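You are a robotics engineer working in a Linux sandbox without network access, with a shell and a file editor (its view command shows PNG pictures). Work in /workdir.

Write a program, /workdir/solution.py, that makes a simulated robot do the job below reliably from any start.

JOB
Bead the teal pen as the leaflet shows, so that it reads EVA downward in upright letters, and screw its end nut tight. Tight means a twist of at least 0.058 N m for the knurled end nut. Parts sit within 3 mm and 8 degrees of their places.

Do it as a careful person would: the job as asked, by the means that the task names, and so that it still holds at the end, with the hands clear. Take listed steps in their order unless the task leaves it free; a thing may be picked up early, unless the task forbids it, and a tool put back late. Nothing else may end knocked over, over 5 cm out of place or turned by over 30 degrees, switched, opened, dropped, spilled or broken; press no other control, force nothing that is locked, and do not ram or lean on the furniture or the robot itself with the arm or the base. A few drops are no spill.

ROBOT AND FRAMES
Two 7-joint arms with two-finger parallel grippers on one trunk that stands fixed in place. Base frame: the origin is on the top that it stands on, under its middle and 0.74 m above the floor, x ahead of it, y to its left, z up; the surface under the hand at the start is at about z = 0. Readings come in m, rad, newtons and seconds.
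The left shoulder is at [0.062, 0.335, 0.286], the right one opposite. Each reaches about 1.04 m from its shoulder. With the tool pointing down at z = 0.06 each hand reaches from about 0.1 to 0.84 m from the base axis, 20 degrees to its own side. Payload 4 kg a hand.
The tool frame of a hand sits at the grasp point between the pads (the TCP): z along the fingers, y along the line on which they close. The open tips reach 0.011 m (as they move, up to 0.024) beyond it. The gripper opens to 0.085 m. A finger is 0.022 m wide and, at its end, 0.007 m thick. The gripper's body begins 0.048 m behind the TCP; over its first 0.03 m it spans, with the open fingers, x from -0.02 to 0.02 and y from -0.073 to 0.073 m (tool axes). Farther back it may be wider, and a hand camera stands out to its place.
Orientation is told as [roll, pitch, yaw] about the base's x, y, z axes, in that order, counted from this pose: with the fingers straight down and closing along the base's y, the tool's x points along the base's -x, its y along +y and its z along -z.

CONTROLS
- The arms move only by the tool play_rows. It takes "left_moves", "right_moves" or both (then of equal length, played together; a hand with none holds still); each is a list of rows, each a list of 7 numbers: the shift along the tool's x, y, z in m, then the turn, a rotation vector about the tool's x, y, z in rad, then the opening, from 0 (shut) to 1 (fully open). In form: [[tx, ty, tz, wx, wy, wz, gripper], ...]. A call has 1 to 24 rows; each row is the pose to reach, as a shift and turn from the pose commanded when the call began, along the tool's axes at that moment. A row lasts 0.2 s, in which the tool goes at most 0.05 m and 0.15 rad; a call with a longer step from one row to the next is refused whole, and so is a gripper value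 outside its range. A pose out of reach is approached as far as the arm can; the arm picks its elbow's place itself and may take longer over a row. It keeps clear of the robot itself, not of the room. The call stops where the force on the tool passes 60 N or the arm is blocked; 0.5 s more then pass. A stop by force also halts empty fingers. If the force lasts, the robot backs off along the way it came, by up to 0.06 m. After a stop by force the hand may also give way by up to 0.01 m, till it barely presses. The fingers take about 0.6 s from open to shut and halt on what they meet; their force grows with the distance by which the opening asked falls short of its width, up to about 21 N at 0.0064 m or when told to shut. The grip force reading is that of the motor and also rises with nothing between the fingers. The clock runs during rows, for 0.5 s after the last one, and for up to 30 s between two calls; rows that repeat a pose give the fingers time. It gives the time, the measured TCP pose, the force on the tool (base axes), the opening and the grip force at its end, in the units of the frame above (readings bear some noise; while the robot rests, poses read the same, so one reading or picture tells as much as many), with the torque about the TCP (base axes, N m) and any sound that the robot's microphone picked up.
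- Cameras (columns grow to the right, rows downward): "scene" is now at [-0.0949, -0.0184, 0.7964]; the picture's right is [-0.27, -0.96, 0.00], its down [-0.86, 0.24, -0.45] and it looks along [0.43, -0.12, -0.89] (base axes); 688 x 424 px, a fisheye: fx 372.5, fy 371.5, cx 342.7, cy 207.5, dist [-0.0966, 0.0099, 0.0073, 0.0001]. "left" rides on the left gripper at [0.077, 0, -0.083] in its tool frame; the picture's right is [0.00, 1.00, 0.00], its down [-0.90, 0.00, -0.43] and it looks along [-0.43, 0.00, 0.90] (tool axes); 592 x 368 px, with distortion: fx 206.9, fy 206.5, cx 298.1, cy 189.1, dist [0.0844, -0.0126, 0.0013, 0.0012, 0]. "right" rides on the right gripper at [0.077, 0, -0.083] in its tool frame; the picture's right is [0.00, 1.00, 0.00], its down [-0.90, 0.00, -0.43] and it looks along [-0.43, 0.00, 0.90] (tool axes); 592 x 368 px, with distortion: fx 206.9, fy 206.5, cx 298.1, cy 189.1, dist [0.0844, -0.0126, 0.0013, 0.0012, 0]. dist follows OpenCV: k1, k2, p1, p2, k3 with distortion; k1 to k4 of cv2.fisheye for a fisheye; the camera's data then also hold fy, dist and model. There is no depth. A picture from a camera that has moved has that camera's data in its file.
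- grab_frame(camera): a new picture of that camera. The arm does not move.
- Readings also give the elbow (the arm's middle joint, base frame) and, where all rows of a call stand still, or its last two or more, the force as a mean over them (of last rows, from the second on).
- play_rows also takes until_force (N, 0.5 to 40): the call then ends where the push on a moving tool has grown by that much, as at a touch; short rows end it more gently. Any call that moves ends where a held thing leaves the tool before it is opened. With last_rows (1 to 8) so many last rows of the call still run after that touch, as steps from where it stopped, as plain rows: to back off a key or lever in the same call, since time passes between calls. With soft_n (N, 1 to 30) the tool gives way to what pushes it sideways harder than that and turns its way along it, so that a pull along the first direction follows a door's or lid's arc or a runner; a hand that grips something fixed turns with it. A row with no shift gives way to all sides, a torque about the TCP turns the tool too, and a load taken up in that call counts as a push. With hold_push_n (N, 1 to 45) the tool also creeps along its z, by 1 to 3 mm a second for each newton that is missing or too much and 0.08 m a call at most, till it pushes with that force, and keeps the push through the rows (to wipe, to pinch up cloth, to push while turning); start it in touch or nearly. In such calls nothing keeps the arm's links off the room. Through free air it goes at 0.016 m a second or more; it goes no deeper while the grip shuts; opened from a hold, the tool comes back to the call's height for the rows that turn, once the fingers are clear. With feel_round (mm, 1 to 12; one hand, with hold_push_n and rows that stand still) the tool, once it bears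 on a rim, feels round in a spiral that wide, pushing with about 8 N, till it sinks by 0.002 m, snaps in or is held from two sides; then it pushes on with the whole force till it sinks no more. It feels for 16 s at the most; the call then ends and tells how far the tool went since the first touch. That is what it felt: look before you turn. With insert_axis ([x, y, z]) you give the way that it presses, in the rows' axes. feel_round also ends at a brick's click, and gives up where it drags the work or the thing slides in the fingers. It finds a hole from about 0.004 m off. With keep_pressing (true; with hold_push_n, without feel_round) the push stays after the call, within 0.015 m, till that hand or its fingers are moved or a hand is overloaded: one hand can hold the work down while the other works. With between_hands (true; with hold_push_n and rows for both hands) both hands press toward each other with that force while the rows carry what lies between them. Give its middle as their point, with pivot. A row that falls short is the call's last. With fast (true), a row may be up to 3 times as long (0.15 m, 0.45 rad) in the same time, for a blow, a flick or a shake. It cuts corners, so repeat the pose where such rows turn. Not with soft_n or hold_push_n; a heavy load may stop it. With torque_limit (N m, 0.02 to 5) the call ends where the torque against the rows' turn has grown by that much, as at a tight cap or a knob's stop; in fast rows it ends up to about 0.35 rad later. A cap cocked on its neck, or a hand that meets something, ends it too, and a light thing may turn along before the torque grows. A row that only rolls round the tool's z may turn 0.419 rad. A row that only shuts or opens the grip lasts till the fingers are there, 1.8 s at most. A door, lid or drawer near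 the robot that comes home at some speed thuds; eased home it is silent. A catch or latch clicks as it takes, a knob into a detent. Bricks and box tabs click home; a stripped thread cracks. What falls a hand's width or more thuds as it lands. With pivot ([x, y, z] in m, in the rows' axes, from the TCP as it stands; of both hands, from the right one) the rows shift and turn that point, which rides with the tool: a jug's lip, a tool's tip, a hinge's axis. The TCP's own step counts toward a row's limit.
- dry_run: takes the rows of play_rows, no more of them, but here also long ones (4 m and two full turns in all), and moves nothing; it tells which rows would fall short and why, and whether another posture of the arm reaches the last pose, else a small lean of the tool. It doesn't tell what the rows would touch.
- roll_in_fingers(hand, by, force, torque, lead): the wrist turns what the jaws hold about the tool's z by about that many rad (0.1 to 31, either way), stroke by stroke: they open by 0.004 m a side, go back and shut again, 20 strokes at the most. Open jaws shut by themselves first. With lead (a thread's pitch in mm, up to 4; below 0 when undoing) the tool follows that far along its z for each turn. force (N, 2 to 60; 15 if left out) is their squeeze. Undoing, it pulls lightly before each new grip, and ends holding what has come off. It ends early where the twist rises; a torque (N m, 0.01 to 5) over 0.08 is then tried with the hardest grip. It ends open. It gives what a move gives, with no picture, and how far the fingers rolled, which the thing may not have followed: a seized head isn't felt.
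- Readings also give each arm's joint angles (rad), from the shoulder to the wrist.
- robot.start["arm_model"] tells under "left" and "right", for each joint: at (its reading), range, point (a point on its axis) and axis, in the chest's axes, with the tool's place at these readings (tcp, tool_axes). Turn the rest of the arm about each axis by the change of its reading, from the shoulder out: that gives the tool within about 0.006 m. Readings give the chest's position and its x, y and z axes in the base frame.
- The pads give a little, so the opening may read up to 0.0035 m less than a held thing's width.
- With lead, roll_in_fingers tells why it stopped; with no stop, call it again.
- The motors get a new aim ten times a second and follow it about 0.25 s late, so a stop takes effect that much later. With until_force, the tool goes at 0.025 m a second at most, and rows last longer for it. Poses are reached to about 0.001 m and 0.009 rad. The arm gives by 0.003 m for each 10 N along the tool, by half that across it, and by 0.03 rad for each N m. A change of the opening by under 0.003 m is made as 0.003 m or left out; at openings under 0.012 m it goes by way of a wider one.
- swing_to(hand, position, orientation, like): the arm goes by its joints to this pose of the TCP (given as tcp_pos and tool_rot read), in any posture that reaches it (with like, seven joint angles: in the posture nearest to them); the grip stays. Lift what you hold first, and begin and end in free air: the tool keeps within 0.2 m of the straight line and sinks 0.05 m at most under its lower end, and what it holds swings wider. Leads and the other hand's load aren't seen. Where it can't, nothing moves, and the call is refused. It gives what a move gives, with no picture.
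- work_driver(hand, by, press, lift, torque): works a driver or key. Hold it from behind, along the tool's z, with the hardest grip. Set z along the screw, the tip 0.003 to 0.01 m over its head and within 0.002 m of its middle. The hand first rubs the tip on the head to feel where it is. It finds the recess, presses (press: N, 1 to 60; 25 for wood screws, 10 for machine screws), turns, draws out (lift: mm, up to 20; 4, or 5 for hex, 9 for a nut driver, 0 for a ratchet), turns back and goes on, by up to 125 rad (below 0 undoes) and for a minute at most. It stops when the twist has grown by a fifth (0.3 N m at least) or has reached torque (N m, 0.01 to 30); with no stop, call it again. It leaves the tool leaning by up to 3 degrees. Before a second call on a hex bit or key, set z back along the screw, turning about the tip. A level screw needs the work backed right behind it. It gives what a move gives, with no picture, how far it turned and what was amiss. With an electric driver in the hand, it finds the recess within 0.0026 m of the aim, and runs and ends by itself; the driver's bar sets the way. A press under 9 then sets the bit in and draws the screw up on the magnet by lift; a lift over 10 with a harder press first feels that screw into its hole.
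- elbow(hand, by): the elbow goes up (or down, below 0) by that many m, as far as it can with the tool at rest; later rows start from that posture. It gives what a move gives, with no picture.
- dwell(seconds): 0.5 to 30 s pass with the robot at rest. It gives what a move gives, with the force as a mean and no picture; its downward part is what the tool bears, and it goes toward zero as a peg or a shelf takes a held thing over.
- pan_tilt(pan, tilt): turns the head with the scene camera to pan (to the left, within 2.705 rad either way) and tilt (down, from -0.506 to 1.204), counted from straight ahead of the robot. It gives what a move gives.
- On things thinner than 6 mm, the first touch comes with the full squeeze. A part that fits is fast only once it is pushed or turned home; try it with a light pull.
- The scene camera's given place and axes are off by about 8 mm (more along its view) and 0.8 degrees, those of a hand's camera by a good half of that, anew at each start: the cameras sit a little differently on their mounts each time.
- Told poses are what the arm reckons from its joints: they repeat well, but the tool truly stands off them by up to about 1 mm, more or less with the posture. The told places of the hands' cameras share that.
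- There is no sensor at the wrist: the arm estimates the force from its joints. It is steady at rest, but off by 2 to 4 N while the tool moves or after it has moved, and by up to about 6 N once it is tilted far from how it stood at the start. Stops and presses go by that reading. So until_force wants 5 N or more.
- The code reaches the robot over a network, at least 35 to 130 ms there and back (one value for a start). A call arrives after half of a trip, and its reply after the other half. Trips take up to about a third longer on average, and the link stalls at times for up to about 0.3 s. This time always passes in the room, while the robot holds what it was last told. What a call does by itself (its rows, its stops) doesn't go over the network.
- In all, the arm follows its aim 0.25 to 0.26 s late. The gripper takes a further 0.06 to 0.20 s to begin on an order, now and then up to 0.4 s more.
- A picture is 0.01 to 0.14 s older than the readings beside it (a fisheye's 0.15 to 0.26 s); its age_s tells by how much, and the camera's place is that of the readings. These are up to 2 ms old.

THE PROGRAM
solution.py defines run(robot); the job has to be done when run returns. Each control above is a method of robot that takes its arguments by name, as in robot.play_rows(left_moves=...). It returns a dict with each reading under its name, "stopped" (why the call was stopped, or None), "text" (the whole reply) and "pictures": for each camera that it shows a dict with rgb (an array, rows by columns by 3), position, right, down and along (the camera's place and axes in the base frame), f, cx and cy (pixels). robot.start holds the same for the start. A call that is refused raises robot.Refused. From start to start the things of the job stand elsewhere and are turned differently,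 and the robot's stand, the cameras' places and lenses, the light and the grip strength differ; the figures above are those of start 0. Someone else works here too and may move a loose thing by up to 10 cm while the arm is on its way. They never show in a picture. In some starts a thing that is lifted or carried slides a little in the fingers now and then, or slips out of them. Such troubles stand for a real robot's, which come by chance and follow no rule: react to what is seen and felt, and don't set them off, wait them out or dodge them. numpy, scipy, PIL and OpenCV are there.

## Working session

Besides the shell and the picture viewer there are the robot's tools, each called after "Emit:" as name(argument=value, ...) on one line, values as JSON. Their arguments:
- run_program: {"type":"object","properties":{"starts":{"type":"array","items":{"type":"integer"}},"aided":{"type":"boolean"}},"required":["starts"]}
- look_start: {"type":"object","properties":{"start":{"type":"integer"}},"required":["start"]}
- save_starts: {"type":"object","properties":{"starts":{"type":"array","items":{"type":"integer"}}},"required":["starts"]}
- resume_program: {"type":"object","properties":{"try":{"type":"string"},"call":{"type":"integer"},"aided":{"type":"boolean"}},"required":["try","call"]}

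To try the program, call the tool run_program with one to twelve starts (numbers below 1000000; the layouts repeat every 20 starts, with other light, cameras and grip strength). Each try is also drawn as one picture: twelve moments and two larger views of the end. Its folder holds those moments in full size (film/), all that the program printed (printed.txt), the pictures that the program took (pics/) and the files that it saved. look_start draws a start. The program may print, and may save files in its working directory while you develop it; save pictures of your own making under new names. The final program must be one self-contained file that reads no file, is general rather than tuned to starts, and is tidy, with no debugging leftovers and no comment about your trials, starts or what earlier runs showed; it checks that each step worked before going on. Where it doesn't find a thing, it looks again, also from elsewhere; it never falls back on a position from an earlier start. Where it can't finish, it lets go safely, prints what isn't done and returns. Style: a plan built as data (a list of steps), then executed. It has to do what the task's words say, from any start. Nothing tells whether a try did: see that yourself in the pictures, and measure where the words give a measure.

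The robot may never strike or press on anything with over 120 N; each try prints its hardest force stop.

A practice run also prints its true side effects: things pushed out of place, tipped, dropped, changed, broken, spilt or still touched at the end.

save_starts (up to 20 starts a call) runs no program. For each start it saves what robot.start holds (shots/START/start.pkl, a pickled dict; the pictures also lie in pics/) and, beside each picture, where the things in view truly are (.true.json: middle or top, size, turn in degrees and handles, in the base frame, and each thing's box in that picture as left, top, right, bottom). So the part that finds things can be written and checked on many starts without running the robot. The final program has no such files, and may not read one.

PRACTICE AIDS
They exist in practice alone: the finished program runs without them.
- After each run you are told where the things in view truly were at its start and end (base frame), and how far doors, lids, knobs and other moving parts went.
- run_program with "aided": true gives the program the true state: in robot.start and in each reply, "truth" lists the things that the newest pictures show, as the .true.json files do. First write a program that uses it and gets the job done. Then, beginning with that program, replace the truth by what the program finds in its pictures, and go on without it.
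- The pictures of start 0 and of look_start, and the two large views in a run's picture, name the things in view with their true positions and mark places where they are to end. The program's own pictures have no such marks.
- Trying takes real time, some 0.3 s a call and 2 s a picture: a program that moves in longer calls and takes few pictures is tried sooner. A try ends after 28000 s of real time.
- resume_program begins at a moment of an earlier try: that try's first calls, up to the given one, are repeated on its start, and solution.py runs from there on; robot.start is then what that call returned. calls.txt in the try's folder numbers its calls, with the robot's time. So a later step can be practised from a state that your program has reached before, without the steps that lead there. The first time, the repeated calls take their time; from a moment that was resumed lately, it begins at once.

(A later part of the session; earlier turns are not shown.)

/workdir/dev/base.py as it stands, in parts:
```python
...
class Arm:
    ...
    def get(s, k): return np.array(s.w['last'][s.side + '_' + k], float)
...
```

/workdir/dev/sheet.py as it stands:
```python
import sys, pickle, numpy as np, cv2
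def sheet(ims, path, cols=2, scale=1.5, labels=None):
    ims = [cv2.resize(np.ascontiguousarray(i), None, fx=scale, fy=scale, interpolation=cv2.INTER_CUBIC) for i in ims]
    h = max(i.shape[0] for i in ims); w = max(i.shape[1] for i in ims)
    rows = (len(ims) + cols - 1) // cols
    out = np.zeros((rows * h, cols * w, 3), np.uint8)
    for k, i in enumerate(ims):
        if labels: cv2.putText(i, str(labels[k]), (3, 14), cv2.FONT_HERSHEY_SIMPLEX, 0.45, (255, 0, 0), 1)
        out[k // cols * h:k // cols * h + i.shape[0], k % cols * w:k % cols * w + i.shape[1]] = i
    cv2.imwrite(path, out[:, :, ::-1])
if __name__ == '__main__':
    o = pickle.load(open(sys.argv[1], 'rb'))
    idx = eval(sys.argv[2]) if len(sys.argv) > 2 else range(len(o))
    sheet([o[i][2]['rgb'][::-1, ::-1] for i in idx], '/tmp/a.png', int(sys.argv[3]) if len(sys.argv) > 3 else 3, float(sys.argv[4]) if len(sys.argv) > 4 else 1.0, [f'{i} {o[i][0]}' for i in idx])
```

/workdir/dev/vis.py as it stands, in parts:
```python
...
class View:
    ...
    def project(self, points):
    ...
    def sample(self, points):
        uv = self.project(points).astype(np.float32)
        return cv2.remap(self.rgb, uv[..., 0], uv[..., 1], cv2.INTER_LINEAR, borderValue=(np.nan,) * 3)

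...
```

View /tmp/a.png

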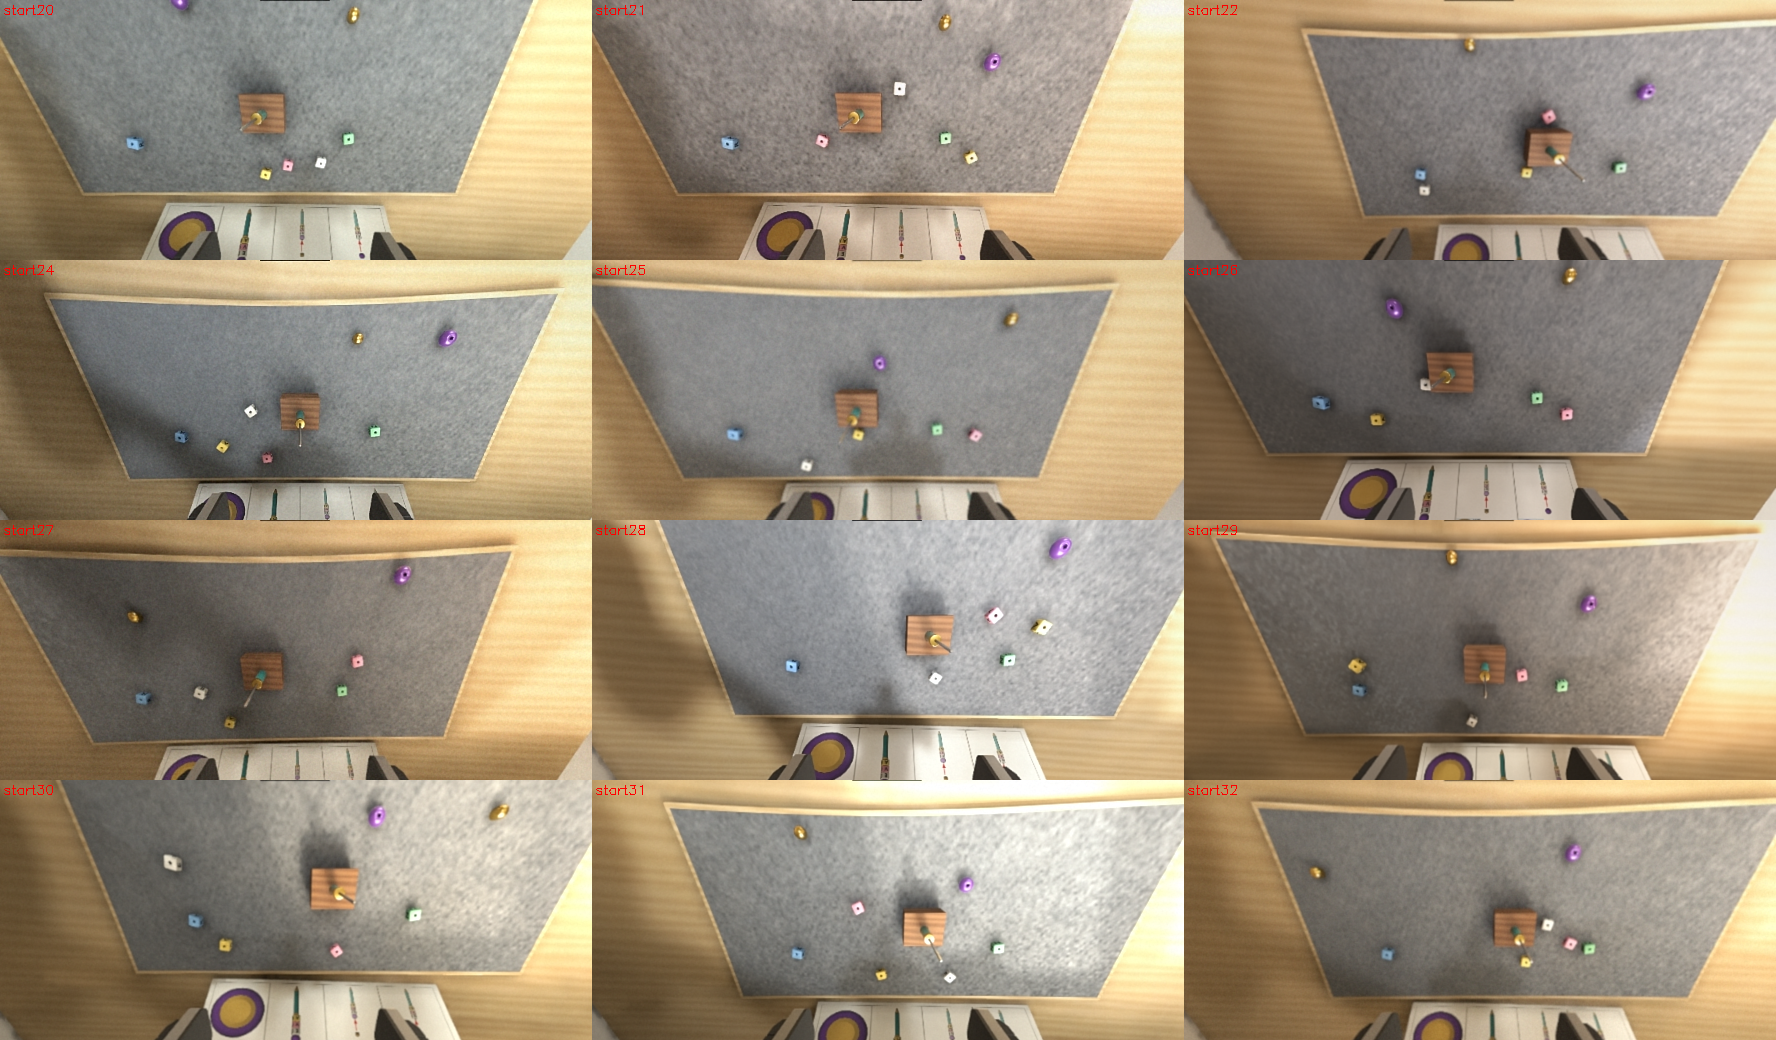

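```bash
cd /workdir; python3 - <<'E'
import pickle, json, numpy as np, sys, glob, cv2
sys.path.insert(0,'dev')
from sheet import sheet
from vis import *
ims=[];lab=[]
for f in sorted(glob.glob('runs/012_*/e.pkl')):
    o=pickle.load(open(f,'rb'))
    T={}
    for x in o:
        for t in x[3]['truth']: T[t['name'].split()[0]]=t
    for k in (1,3):
      v=View(o[k][2],np.zeros(6))
      for n in ('yellow','pink','white','green','blue','purple','knurled'):
        uv=v.project(T[n]['centre']) if n in T else (0,0)
        ims.append(cv2.getRectSubPix(o[k][2]['rgb'],(36,36),tuple(map(float,uv))))
sheet(ims,'/tmp/a.png',14,3)
E
```

```text
(no output)
```

View /tmp/a.png

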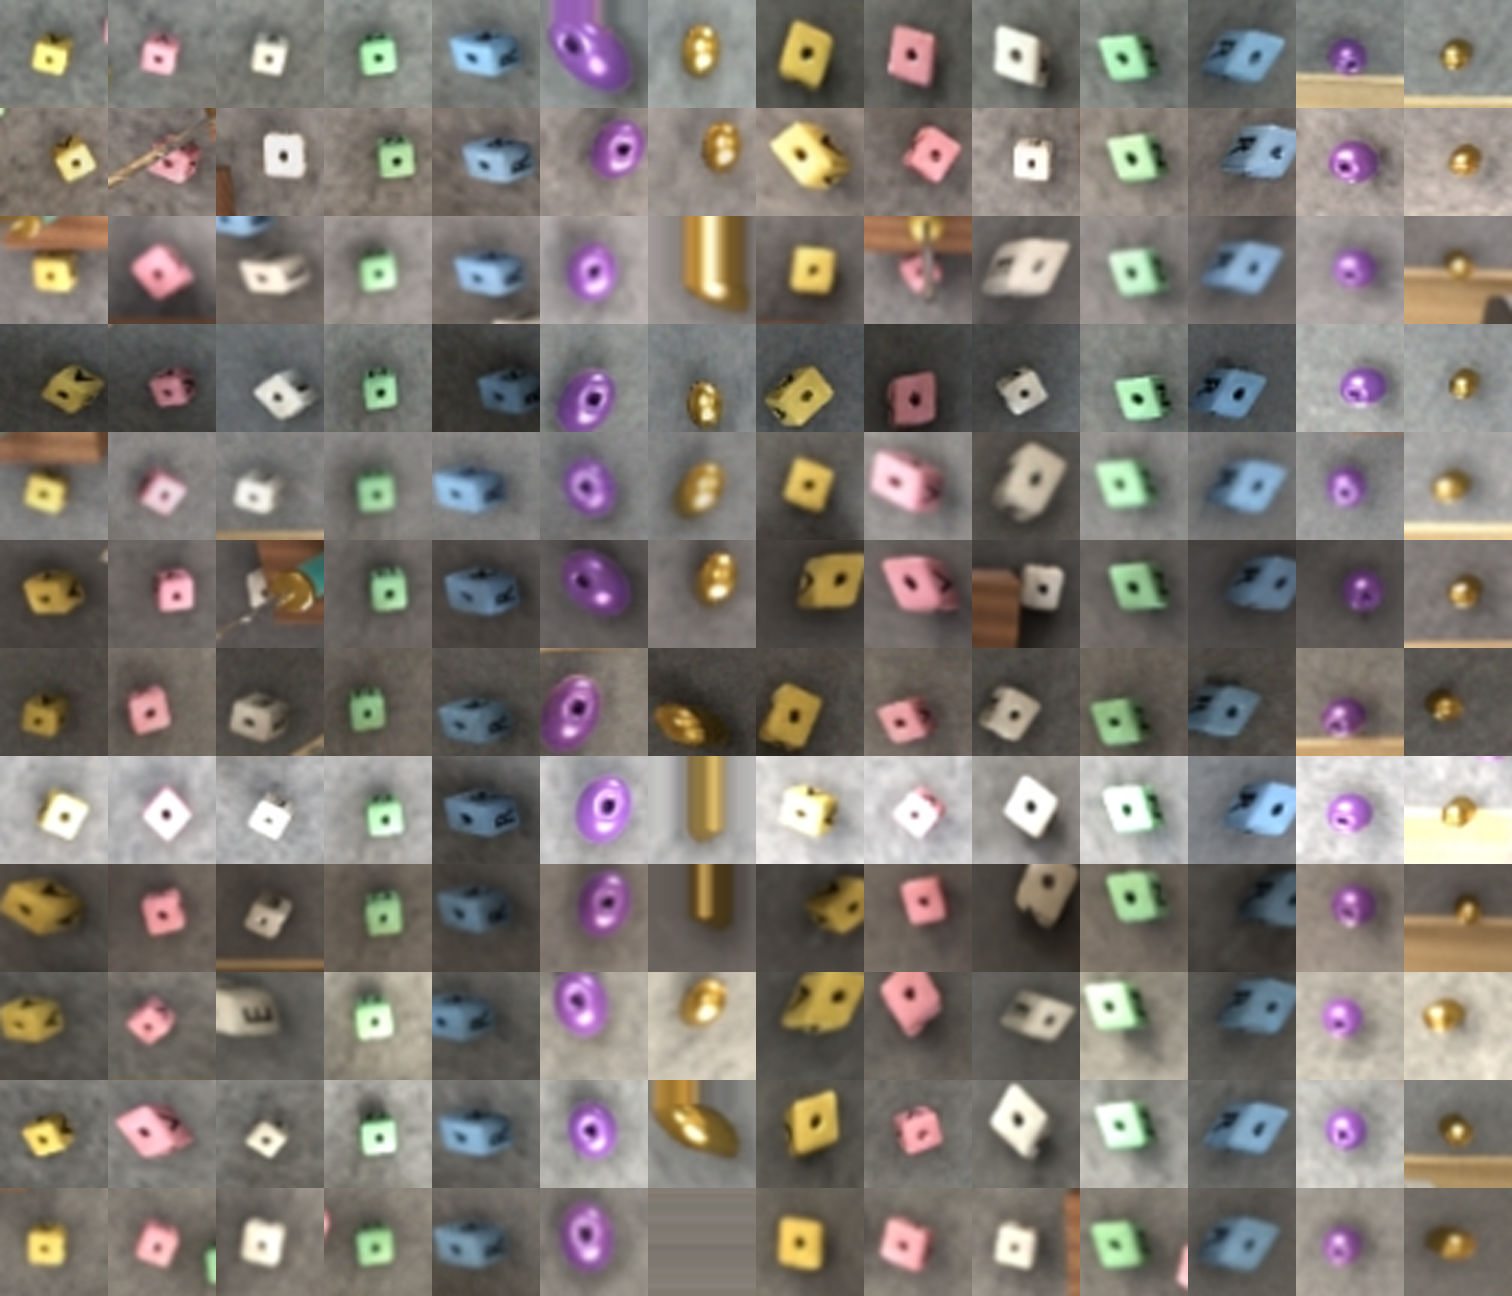

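```bash
mkdir -p /workdir/src; cd /workdir; cat > src/a_head.py <<'E'
"""Bead the teal pen (A, V, E, focal bead) and screw its end nut tight.

The right hand looks, picks and threads; the left hand keeps the pen from
spinning while the nut is screwed on. Lengths are in metres, in the base frame.
"""
from collections import namedtuple

import cv2
import numpy as np
from scipy.optimize import least_squares, linear_sum_assignment, minimize
from scipy.spatial.transform import Rotation

# The kit.
FELT_Z = 0.012
FELT_HALF = np.array([0.146, 0.336])
BLOCK_HALF = np.array([0.025, 0.030, 0.021])
COLLAR_TOP, COLLAR_RADIUS = 0.100, 0.0065
ROD_TOP, ROD_RADIUS = 0.172, 0.0015
HOLE_RADIUS = 0.002

UP = np.array([0.0, 0.0, 1.0])
QUARTER = np.pi / 2


# ------------------------------------------------------------------ geometry

def turn(vector):
    return Rotation.from_rotvec(vector).as_matrix()


def turn_vector(matrix):
    return Rotation.from_matrix(matrix).as_rotvec()


def about_z(angle):
    c, s = np.cos(angle), np.sin(angle)
    return np.array([[c, -s, 0], [s, c, 0], [0, 0, 1]])


def unit(vector):
    return np.asarray(vector, float) / np.linalg.norm(vector)


def wrap(angle, period=2 * np.pi):
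    return (angle + period / 2) % period - period / 2


def at_height(point, z):
    return np.array([point[0], point[1], z])


def apart(a, b):
    """Distance of two points as seen from above."""
    return float(np.hypot(a[0] - b[0], a[1] - b[1]))


def ring(radius, z, count=24):
    a = np.arange(count) * 2 * np.pi / count
    return np.column_stack([radius * np.cos(a), radius * np.sin(a), np.full(count, z)])


def box_corners(low, high):
    return np.array(np.meshgrid(*zip(low, high))).reshape(3, -1).T


def lathe(profile_mm):
    return np.vstack([ring(radius, z) for radius, z in profile_mm]) / 1000


def rounded_cube(half, corner):
    ball = np.vstack([ring(np.cos(a), np.sin(a), 16) for a in np.radians([-90, -45, 0, 45, 90])])
    return np.vstack([c + corner * ball[(ball * c > -1e-9).all(1)]
                      for c in box_corners([corner - half] * 3, [half - corner] * 3)])


# Convex hull, half height, width between the pads, symmetry about the axis, hole on top.
Shape = namedtuple('Shape', 'points half width period holed')
CUBE = Shape(rounded_cube(0.008, 0.0016), 0.008, 0.016, QUARTER, True)
BEAD = Shape(lathe([(np.sqrt(10.25 ** 2 - z * z), z) for z in np.linspace(-9, 9, 13)]), 0.009, 0.0202, 0, True)
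NUT = Shape(lathe([(6.8, -7.5), (6.8, 3.2), (6.2, 4.9), (4.7, 6.3), (2.5, 7.2), (0.1, 7.5)]), 0.0075, 0.0135, 0, False)
BLOCK = Shape(box_corners(-BLOCK_HALF, BLOCK_HALF), BLOCK_HALF[2], 0.05, np.pi, False)
E
cat > /tmp/t1.py <<'E'
import sys,pickle,glob,time; sys.path.insert(0,'dev')
exec(open('src/a_head.py').read())
from vis import View, Edges, outline, tool_of
from sheet import sheet
np.set_printoptions(suppress=True,linewidth=160,precision=3)
def find_block(view):
    x,y=np.meshgrid(np.arange(0.1,0.65,0.002),np.arange(-0.45,0.45,0.002),indexing='ij')
    rgb=view.sample(np.dstack([x,y,np.full_like(x,0.054)]))+10
    red=np.log(rgb[...,0]/rgb[...,1]); seen=np.isfinite(red)
    inside=cv2.blur(np.where(seen,red,-1),(25,21))
    patch=cv2.blur(np.where(seen,red,1),(15,15))
    around=np.sort([np.roll(patch,s,a) for a in (0,1) for s in (-30,30)],0)[2]
    sc=inside-around
    i=np.unravel_index(sc.argmax(),sc.shape)
    s2=sc.copy(); s2[np.hypot(x-x[i],y-y[i])<0.06]=-1
    return np.array([x[i],y[i]]),sc[i],s2.max()
for f in sorted(glob.glob('runs/012_*/e.pkl')):
    o=pickle.load(open(f,'rb'))
    T={}
    for x in o:
        for t in x[3]['truth']: T[t['name'].split()[0]]=t
    out=[]
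    for x in o:
        b,s,s2=find_block(View(x[2],np.zeros(6))); out.append(f"{np.round((b-T['teal']['centre'][:2])*1e3)} {s:.2f} {s2:.2f}")
    print(f[9:16],' | '.join(out))
E
python3 /tmp/t1.py
```

```text
start20 [-3.  4.] 0.26 0.18 | [-3. 14.] 0.22 0.20 | [ 1. -2.] 0.24 0.22 | [7. 0.] 0.24 0.07 | [ 255. -148.] 0.24 0.22
start21 [-1. 12.] 0.23 0.20 | [ 255. -168.] 0.21 0.20 | [3. 0.] 0.24 0.24 | [ 9. -2.] 0.23 0.12 | [ 253. -136.] 0.26 0.22
start22 [ -9. -12.] 0.21 0.15 | [-25.  10.] 0.21 0.14 | [-3. -4.] 0.25 0.17 | [ 5. -4.] 0.24 0.11 | [ -7. -14.] 0.21 0.16
start24 [-3.  0.] 0.26 0.09 | [ 1. 18.] 0.20 0.15 | [ 1. -4.] 0.26 0.19 | [ 1. -2.] 0.23 0.12 | [ -1. -14.] 0.24 0.14
start25 [-7. -4.] 0.23 0.15 | [ 1. 16.] 0.21 0.16 | [3. 2.] 0.23 0.19 | [9. 0.] 0.23 0.11 | [ -5. -12.] 0.21 0.15
start26 [-5.  8.] 0.26 0.20 | [ 251. -188.] 0.23 0.21 | [3. 0.] 0.28 0.23 | [ 7. -2.] 0.26 0.12 | [ 251. -152.] 0.24 0.24
start27 [-1. -8.] 0.22 0.14 | [ 1. 20.] 0.22 0.16 | [-5. -6.] 0.27 0.20 | [-1.  8.] 0.24 0.12 | [ -1. -18.] 0.22 0.14
start28 [ 3. -4.] 0.25 0.20 | [-5. 18.] 0.22 0.22 | [ 253. -190.] 0.25 0.25 | [ 7. -8.] 0.26 0.11 | [ 261. -172.] 0.25 0.23
start29 [-9.  0.] 0.22 0.13 | [-11.  28.] 0.19 0.13 | [7. 0.] 0.26 0.18 | [13. -2.] 0.25 0.12 | [ -7. -12.] 0.22 0.13
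start30 [-9. -6.] 0.26 0.22 | [-11.  16.] 0.23 0.20 | [-1.  2.] 0.27 0.23 | [13.  0.] 0.27 0.16 | [ -9. -12.] 0.25 0.25
start31 [-11.  -2.] 0.24 0.19 | [-7. 16.] 0.23 0.17 | [ 1. -2.] 0.27 0.20 | [ 9. -2.] 0.25 0.14 | [ -7. -12.] 0.24 0.18
start32 [-9. -2.] 0.25 0.16 | [-3. 10.] 0.21 0.16 | [-1. -4.] 0.27 0.19 | [7. 0.] 0.26 0.12 | [ -5. -14.] 0.24 0.17
```

```bash
cd /workdir; cat > src/b_vision.py <<'E'


# -------------------------------------------------------------------- camera

CAMERA_PLACE = np.array([0.0766, 0, -0.0825])
CAMERA_AXES = Rotation.from_matrix([[0, -0.9026, -0.4305], [1, 0, 0], [0, -0.4305, 0.9026]]).as_matrix()


class View:
    """A picture of a hand camera. `mount` is the camera's shift and turn from its told pose."""

    def __init__(self, picture, opening, mount):
        self.rgb = picture['rgb'].astype(np.float32)
        self.opening = opening
        self.mount = mount
        axes = np.column_stack([picture[k] for k in ('right', 'down', 'along')]).astype(float)
        self.told_axes = Rotation.from_matrix(axes).as_matrix()
        self.told_place = np.array(picture['position'], float)
        self.tool_axes = self.told_axes @ CAMERA_AXES.T
        self.tool_place = self.told_place - self.tool_axes @ CAMERA_PLACE
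        self.lens = np.array([[picture['f'], 0, picture['cx']], [0, picture['fy'], picture['cy']], [0, 0, 1]], float)
        self.dist = np.array(picture['dist'], float)

    @property
    def mount(self):
        return self._mount

    @mount.setter
    def mount(self, mount):
        self._mount = mount
        self._pose = None
E
cat > src/b_vision.py <<'E'


# -------------------------------------------------------------------- camera

CAMERA_PLACE = np.array([0.0766, 0, -0.0825])
CAMERA_AXES = Rotation.from_matrix([[0, -0.9026, -0.4305], [1, 0, 0], [0, -0.4305, 0.9026]]).as_matrix()


class View:
    """A picture from a hand camera, with the pose of that hand."""

    def __init__(self, picture, opening, mount):
        self.rgb = picture['rgb'].astype(np.float32)
        self.opening = opening
        self.lens = np.array([[picture['f'], 0, picture['cx']], [0, picture['fy'], picture['cy']], [0, 0, 1]])
        self.dist = np.array(picture['dist'], float)
        axes = np.column_stack([picture[key] for key in ('right', 'down', 'along')])
        self.told_axes = Rotation.from_matrix(axes).as_matrix()
        self.told_place = np.array(picture['position'], float)
        self.tool_axes = self.told_axes @ CAMERA_AXES.T
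        self.tool_place = self.told_place - self.tool_axes @ CAMERA_PLACE
        self.set_mount(mount)

    def set_mount(self, mount):
        """The mount is the camera's shift and turn from its told pose."""
        self.place = self.told_place + self.told_axes @ mount[:3]
        self.axes = self.told_axes @ turn(mount[3:])

    def project(self, points):
        c = (points - self.place) @ self.axes
        depth = np.maximum(c[..., 2], 1e-4)
        x, y = c[..., 0] / depth, c[..., 1] / depth
        k1, k2, p1, p2, k3 = self.dist
        r2 = np.minimum(x * x + y * y, 4.0)
        gain = 1 + r2 * (k1 + r2 * (k2 + r2 * k3))
        u = x * gain + 2 * p1 * x * y + p2 * (r2 + 2 * x * x)
        v = y * gain + p1 * (r2 + 2 * y * y) + 2 * p2 * x * y
        return np.stack([u, v], -1) * np.diag(self.lens)[:2] + self.lens[:2, 2]

    def ray(self, pixel):
        x, y = cv2.undistortPointsIter(np.reshape(pixel, (1, 1, 2)).astype(float), self.lens, self.dist,
                                       None, None, (3, 30, 1e-9)).ravel()
        return unit(self.axes @ [x, y, 1])

    def on_plane(self, pixel, point, normal=UP):
        ray = self.ray(pixel)
        return self.place + ray * ((point - self.place) @ normal) / (ray @ normal)

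    def sample(self, points, image=None):
        """The picture's values at a grid of points; NaN outside of it."""
        uv = self.project(points).astype(np.float32)
        return cv2.remap(self.rgb if image is None else image, uv[..., 0], uv[..., 1], cv2.INTER_LINEAR,
                         borderValue=(np.nan,) * 3)

    def covered(self, solids):
        """Mask of the pixels that show any of these convex solids."""
        mask = np.zeros(self.rgb.shape[:2], np.uint8)
        for points in solids:
            uv = np.clip(self.project(points), -2000, 2000)
            cv2.fillConvexPoly(mask, cv2.convexHull(np.round(uv * 8).astype(np.int32)), 1, shift=3)
        return mask > 0


def calibrate(sightings):
    """The mount under which sightings (landmark, view, pixel, height) from several poses agree."""
    marks = np.array([s[0] for s in sightings])
    views = {id(s[1]): s[1] for s in sightings}.values()
    spread = np.array([0.004] * 3 + [0.008] * 3)

    def misfit(x):
        for view in views:
            view.set_mount(x * spread)
        places = np.array([view.on_plane(pixel, z * UP)[:2] for _, view, pixel, z in sightings])
        for mark in set(marks):
            places[marks == mark] -= places[marks == mark].mean(0)
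        return np.r_[places.ravel() / 0.0003, x / 2]

    best = least_squares(misfit, np.zeros(6), loss='soft_l1', diff_step=None)
    return best.x * spread, 0.0003 * np.median(np.abs(misfit(best.x)[:-6]))


# ----------------------------------------------------------- fitting outlines

def outline(uv, count):
    """Evenly spaced points on the convex hull of these pixels, and their outward normals."""
    hull = cv2.convexHull(uv.astype(np.float32))[:, 0].astype(float)
    hull = np.vstack([hull, hull[:1]])
    along = np.r_[0, np.cumsum(np.hypot(*np.diff(hull, axis=0).T))]
    steps = along[np.argmin(hull[:, 1] + 1e-3 * hull[:, 0])] + np.arange(count) * along[-1] / count

    def at(t):
        return np.column_stack([np.interp(t % along[-1], along, hull[:, i]) for i in (0, 1)])

    edge = at(steps + 0.5) - at(steps - 0.5)
    return at(steps), np.column_stack([edge[:, 1], -edge[:, 0]]) / np.hypot(*edge.T)[:, None]


class Edges:
    """Gradients of brightness and colour round a pixel, relative to the local brightness."""
    ZOOM = 3

    def __init__(self, view, pixel, reach, brightness=0.5):
        reach = int(min(reach, 150))
        self.corner = np.round(pixel) - reach
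        patch = cv2.getRectSubPix(view.rgb, (2 * reach + 1,) * 2, tuple(np.round(pixel)))
        patch = cv2.resize(patch, None, fx=self.ZOOM, fy=self.ZOOM, interpolation=cv2.INTER_CUBIC)
        patch = cv2.GaussianBlur(patch, (0, 0), 0.5 * self.ZOOM)
        tint = np.median(patch.reshape(-1, 3), 0) + 1
        patch *= tint.mean() / tint
        grey = patch.mean(2, keepdims=True)
        values = np.dstack([brightness * grey, patch - grey])
        level = (cv2.GaussianBlur(grey, (0, 0), 3 * self.ZOOM)[..., None] + 15) * 0.02 / self.ZOOM
        self.gradients = [np.gradient(values, axis=axis) / level for axis in (1, 0)]

    def across(self, uv, normals):
        q = ((uv - self.corner + 0.5) * self.ZOOM - 0.5).astype(np.float32).reshape(-1, len(normals), 2)
        du, dv = (cv2.remap(g, q[..., 0], q[..., 1], cv2.INTER_LINEAR) for g in self.gradients)
        return du * normals[:, :1] + dv * normals[:, 1:]

    def strength(self, uv, normals):
        return np.log1p(np.linalg.norm(self.across(uv, normals), axis=-1)).mean(1)


def outline_score(view, edges, shape, centre, axes, shifts=np.zeros((1, 2))):
    """How well the picture's edges follow the shape in this pose, for each shift in pixels."""
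    uv, normals = outline(view.project(centre + shape.points @ axes.T), 48)
    score = edges.strength(uv + shifts[:, None], normals)
    if shape.holed:
        uv, normals = outline(view.project(centre + ring(HOLE_RADIUS, shape.half, 12) @ axes.T), 12)
        score += 0.2 * np.log1p(np.maximum(edges.across(uv + shifts[:, None], normals)[..., 0], 0)).mean(1)
    return score


def polish(cost, size):
    """Minimum of the cost near zero; its arguments count in about pixels."""
    simplex = np.vstack([np.zeros(size), 0.5 * np.eye(size)]) - 0.12
    best = minimize(cost, np.zeros(size), method='Nelder-Mead',
                    options=dict(initial_simplex=simplex, xatol=0.03, fatol=1e-3, maxfev=40 * size))
    return best.x, best.fun


Fit = namedtuple('Fit', 'centre axes score')


def fit_shape(view, shape, centre, reach, poses, normal=UP, free_turn=True):
    """Slide the shape in the plane through `centre`, in each of the poses, onto the picture's edges."""
    pixel = view.project(centre)
    scale = np.linalg.norm(view.project(centre + 0.001 * view.axes[:, 0]) - pixel) / 0.001
    size = np.abs(view.project(centre + shape.points) - pixel).max()
    edges = Edges(view, pixel, 1.4 * size + reach * scale + 4)
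    steps = np.linspace(-reach * scale, reach * scale, int(min(reach * scale / 0.35 + 2, 41)))
    shifts = np.stack(np.meshgrid(steps, steps), -1).reshape(-1, 2)
    scores = np.array([outline_score(view, edges, shape, centre, axes, shifts) for axes in poses])
    i, j = np.unravel_index(scores.argmax(), scores.shape)
    centre = view.on_plane(pixel + shifts[j], centre, normal)
    plane = np.linalg.svd(normal[None])[2][1:] / scale

    def pose(x):
        return centre + x[:2] @ plane, turn(normal * x[2:].sum() * 0.001 / shape.half) @ poses[i]

    x, cost = polish(lambda x: -outline_score(view, edges, shape, *pose(x))[0], 3 if free_turn else 2)
    return Fit(*pose(x), -cost)


def fit_upright(view, shape, place, reach, z=None):
    """Fit a shape that stands on the felt, or with its middle at height z, near this place."""
    centre = at_height(place, FELT_Z + shape.half if z is None else z)
    poses = [about_z(a) for a in np.arange(0, shape.period + 1e-6, 0.001 / shape.half)]
    return fit_shape(view, shape, centre, reach, poses, free_turn=shape.period > 0)


def yaw_of(axes):
    return float(np.arctan2(axes[1, 0], axes[0, 0]))
E
cat > /tmp/t2.py <<'E'
import sys,pickle,glob,time; sys.path.insert(0,'dev')
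exec(open('src/a_head.py').read()); exec(open('src/b_vision.py').read())
from sheet import sheet
np.set_printoptions(suppress=True,linewidth=200,precision=2)
def find_block(view):
    x,y=np.meshgrid(np.arange(0.1,0.56,0.002),np.arange(-0.45,0.45,0.002),indexing='ij')
    rgb=view.sample(np.dstack([x,y,np.full_like(x,0.054)]))+10
    red=np.log(rgb[...,0]/rgb[...,1]); seen=np.isfinite(red)
    inside=cv2.blur(np.where(seen,red,-1),(25,21))
    patch=cv2.blur(np.where(seen,red,1),(15,15))
    around=np.sort([np.roll(patch,s,a) for a in (0,1) for s in (-30,30)],0)[2]
    sc=(inside-around)[30:-30]
    i=np.unravel_index(sc.argmax(),sc.shape)
    return np.array([x[30:][i],y[30:][i]])
SH={'purple':BEAD,'knurled':NUT}
M={}
for f in sorted(glob.glob('runs/012_*/e.pkl')):
    o=pickle.load(open(f,'rb'))
    T={}
    for x in o:
        for t in x[3]['truth']: T[t['name'].split()[0]]=t
    vs=[View(x[2],0.085,np.zeros(6)) for x in o]
    t0=time.time()
    b=find_block(vs[0]); fits=[fit_upright(vs[0],BLOCK,b,0.02)]
    fits+=[fit_upright(v,BLOCK,fits[0].centre,0.02) for v in vs[1:]]
    S=[('block',v,v.project(f.centre),f.centre[2]) for v,f in zip(vs,fits)]
    m,res=calibrate(S)
    pen=np.array(T['teal']['centre'][:2])
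    print(f[9:16],np.array([f.score for f in fits]),np.degrees([wrap(yaw_of(f.axes),np.pi) for f in fits]),m*1e3,round(res*1e3,2),(np.mean([v.on_plane(p,z*UP)[:2] for _,v,p,z in S],0)-pen)*1e3,round(time.time()-t0,1))
    sc=[]
    for n in ('yellow','pink','white','green','blue','purple','knurled'):
        if n not in T: continue
        for v in vs:
            uv=v.project(np.array(T[n]['centre']))
            if not(15<uv[0]<577 and 15<uv[1]<225): continue
            f_=fit_upright(v,SH.get(n,CUBE),T[n]['centre'],0.006); sc.append(f_.score)
            S.append((n,v,v.project(f_.centre),f_.centre[2]))
    m,res=calibrate(S); M[f]=m
    print('      ',m*1e3,round(res*1e3,2),np.percentile(sc,[0,10,50,100]),' '.join(str(np.round((np.median([v.on_plane(p,z*UP)[:2] for k,v,p,z in S if k==n],0)-T[{'block':'teal'}.get(n,n)]['centre'][:2])*1e3,1)) for n in sorted({s[0] for s in S})))
pickle.dump(M,open('/tmp/M.pkl','wb'))
E
python3 /tmp/t2.py
```

```text
start20 [1.92 1.89 1.98 1.87 1.91] [ 0.26  0.37 -0.11 -0.23 -0.34] [-1.01  0.87  0.72  4.85  7.19  0.83] 0.09 [-0.82  0.86] 2.6
       [ 2.68 -1.34  0.18 -2.98 -5.11 -1.51] 0.16 [2.05 2.1  2.43 3.09] [-0.7  0.6] [-0.7  0.8] [-0.7  0.4] [-0.9  0.7] [-0.8  0.5] [-0.6  0.8] [-0.8  0.6] [-0.8  0.5]
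start21 [1.93 1.92 1.97 1.82 1.97] [ 0.72  0.24  0.55 -0.01  0.62] [-8.68  2.11  3.03  1.6   6.31  9.3 ] 0.18 [-0.58  1.36] 2.5
       [-4.31  1.46  3.21 -0.53 -6.53  5.57] 0.18 [2.07 2.19 2.48 2.89] [-0.6  1. ] [-1.1  1.8] [-0.4  2. ] [-1.1  2.6] [-0.8  1.3] [-0.6  2.8] [-0.7  2. ] [-0.   2.1]
start22 [1.7  1.75 1.95 1.79 1.7 ] [-0.65  0.48  0.35 -0.13  0.06] [-0.21  0.94 -3.04  0.52 -1.93  2.89] 0.05 [ 0.17 -0.86] 2.6
       [-0.69  0.45 -2.91 -1.16 -0.25  3.9 ] 0.09 [1.7  1.94 2.2  2.83] [ 0.2 -0.8] [ 0.7 -0.8] [ 0.2 -0.6] [ 0.1 -1. ] [ 0.4 -0.4] [ 0.5 -0.7] [ 0.8 -0.9] [ 0.5 -0.7]
start24 [1.92 1.73 1.82 1.82 1.84] [ 0.05  1.06  0.47  1.04 -0.13] [ 0.79 -2.69 -8.93  5.1  -6.23  3.86] 0.07 [0.04 0.46] 2.6
       [ 1.25 -2.86 -8.61  4.26 -7.08  2.32] 0.09 [2.09 2.24 2.62 3.21] [0.  0.4] [0.5 0.5] [0.  0.7] [0.  0.7] [0.2 0.5] [0.  0.6] [0.3 0.4] [0.2 0.6]
start25 [1.77 1.78 1.86 1.71 1.8 ] [ 0.2  -0.23  0.34 -0.2  -0.09] [-2.95 -2.11  2.18 -3.26 13.87  0.36] 0.15 [ 0.77 -0.24] 2.6
       [-0.37  0.11  2.69  4.7   5.47 -1.26] 0.17 [1.75 1.89 2.09 2.9 ] [ 0.7 -0.3] [ 0.8 -0.5] [ 0.8 -0.1] [0.3 0. ] [ 0.7 -0.3] [ 0.9 -0.2] [ 1.1 -0.5] [ 0.9 -0.4]
start26 [2.02 1.82 2.03 2.   1.85] [ 0.51  0.18 -0.14 -0.13  0.16] [-4.57  2.71  4.52  3.64 -1.4   1.06] 0.09 [ 0.15 -0.85] 2.7
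       [-5.63  2.86  4.43  4.33  1.91  2.18] 0.1 [1.96 2.08 2.47 3.08] [ 0.1 -0.7] [ 0.  -0.9] [-0.1 -0.1] [-0.7 -0.6] [-0.1 -0.3] [ 0.1 -0.4] [ 0.3 -0.8] [ 0.3 -1. ]
start27 [1.88 1.93 1.92 1.86 1.88] [0.48 0.99 1.13 0.97 1.18] [ 2.29 -3.93 -2.67  1.57  7.82 15.59] 0.04 [-0.8  -0.23] 2.6
       [ 4.13 -4.14 -2.53  0.83  2.15 14.7 ] 0.07 [2.18 2.2  2.44 2.97] [-0.8 -0.4] [-0.9 -0.1] [-0.9 -0. ] [-0.5 -0.7] [-0.9 -0.1] [-0.9 -0.3] [-0.8 -0.3] [-0.7 -0.4]
start28 [2.   1.99 1.97 2.   2.01] [ 0.26 -0.42 -0.1  -0.02  0.33] [  2.35   1.11   5.47  11.96 -16.16  -6.24] 0.1 [ 0.46 -0.3 ] 2.7
       [-0.72 -1.04  4.44  3.8  -5.38 -1.66] 0.11 [2.01 2.05 2.23 2.88] [ 0.5 -0.2] [-0.  -0.8] [0.8 0. ] [0.5 0.9] [0.7 0. ] [0.7 0.4] [ 0.9 -0.4] [0.9 0.1]
start29 [1.83 1.83 1.84 1.77 1.85] [-0.58 -0.54 -0.14 -0.74 -0.19] [-2.28  1.51  6.1  -7.12 -3.26 -4.64] 0.1 [ 1.49 -1.88] 3.0
       [-2.12  2.13  6.61 -4.16 -4.22 -4.21] 0.13 [1.89 2.16 2.35 2.82] [ 1.3 -1.8] [ 0.9 -2.1] [ 2. -2.] [ 1.5 -1.6] [ 1.8 -1.8] [ 2.4 -2.1] [ 1.9 -2.1] [ 0.8 -2. ]
start30 [2.01 1.87 1.93 1.89 1.87] [ 0.17 -0.33  0.23 -0.33  1.09] [  9.11   0.83  10.09  -7.58 -22.37  -7.69] 0.05 [ 0.54 -0.71] 2.5
       [ 3.01  1.85  9.63 -4.43 -1.86 -0.77] 0.17 [1.8  2.04 2.28 2.85] [ 0.4 -0.4] [0.1 0.6] [ 0.4 -0.5] [ 1.  -0.8] [-0.1 -0.4] [ 0.7 -0.2] [0.3 0.7] [-0.4  0.3]
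start31 [1.88 1.93 2.09 1.99 1.93] [-0.12  0.17 -0.14 -0.24 -0.2 ] [ 0.08  2.4   2.65  4.92  1.81 -0.32] 0.05 [0.68 0.15] 2.6
       [0.1  1.42 2.34 1.28 1.89 0.17] 0.1 [2.09 2.13 2.3  2.9 ] [0.7 0.2] [0.4 0.2] [1.2 0.5] [0.1 0.3] [0.7 0.3] [1.1 0.7] [1.2 0.1] [ 0.9 -0.1]
start32 [1.81 1.75 1.87 1.8  1.84] [-0.25 -0.06  0.26 -0.13 -0.1 ] [ 4.15 -1.52  3.05 -0.24 -5.29 -1.32] 0.04 [-0.59  0.15] 2.7
       [ 1.89 -0.65  3.15  3.03  2.46  1.4 ] 0.15 [2.01 2.03 2.21 2.86] [-0.6  0.4] [-0.7  1.1] [-0.6  0.8] [-0.2  0.6] [-0.5  0.6] [-0.5  0.4] [-0.6  0.8] [-0.6  0.5]
```

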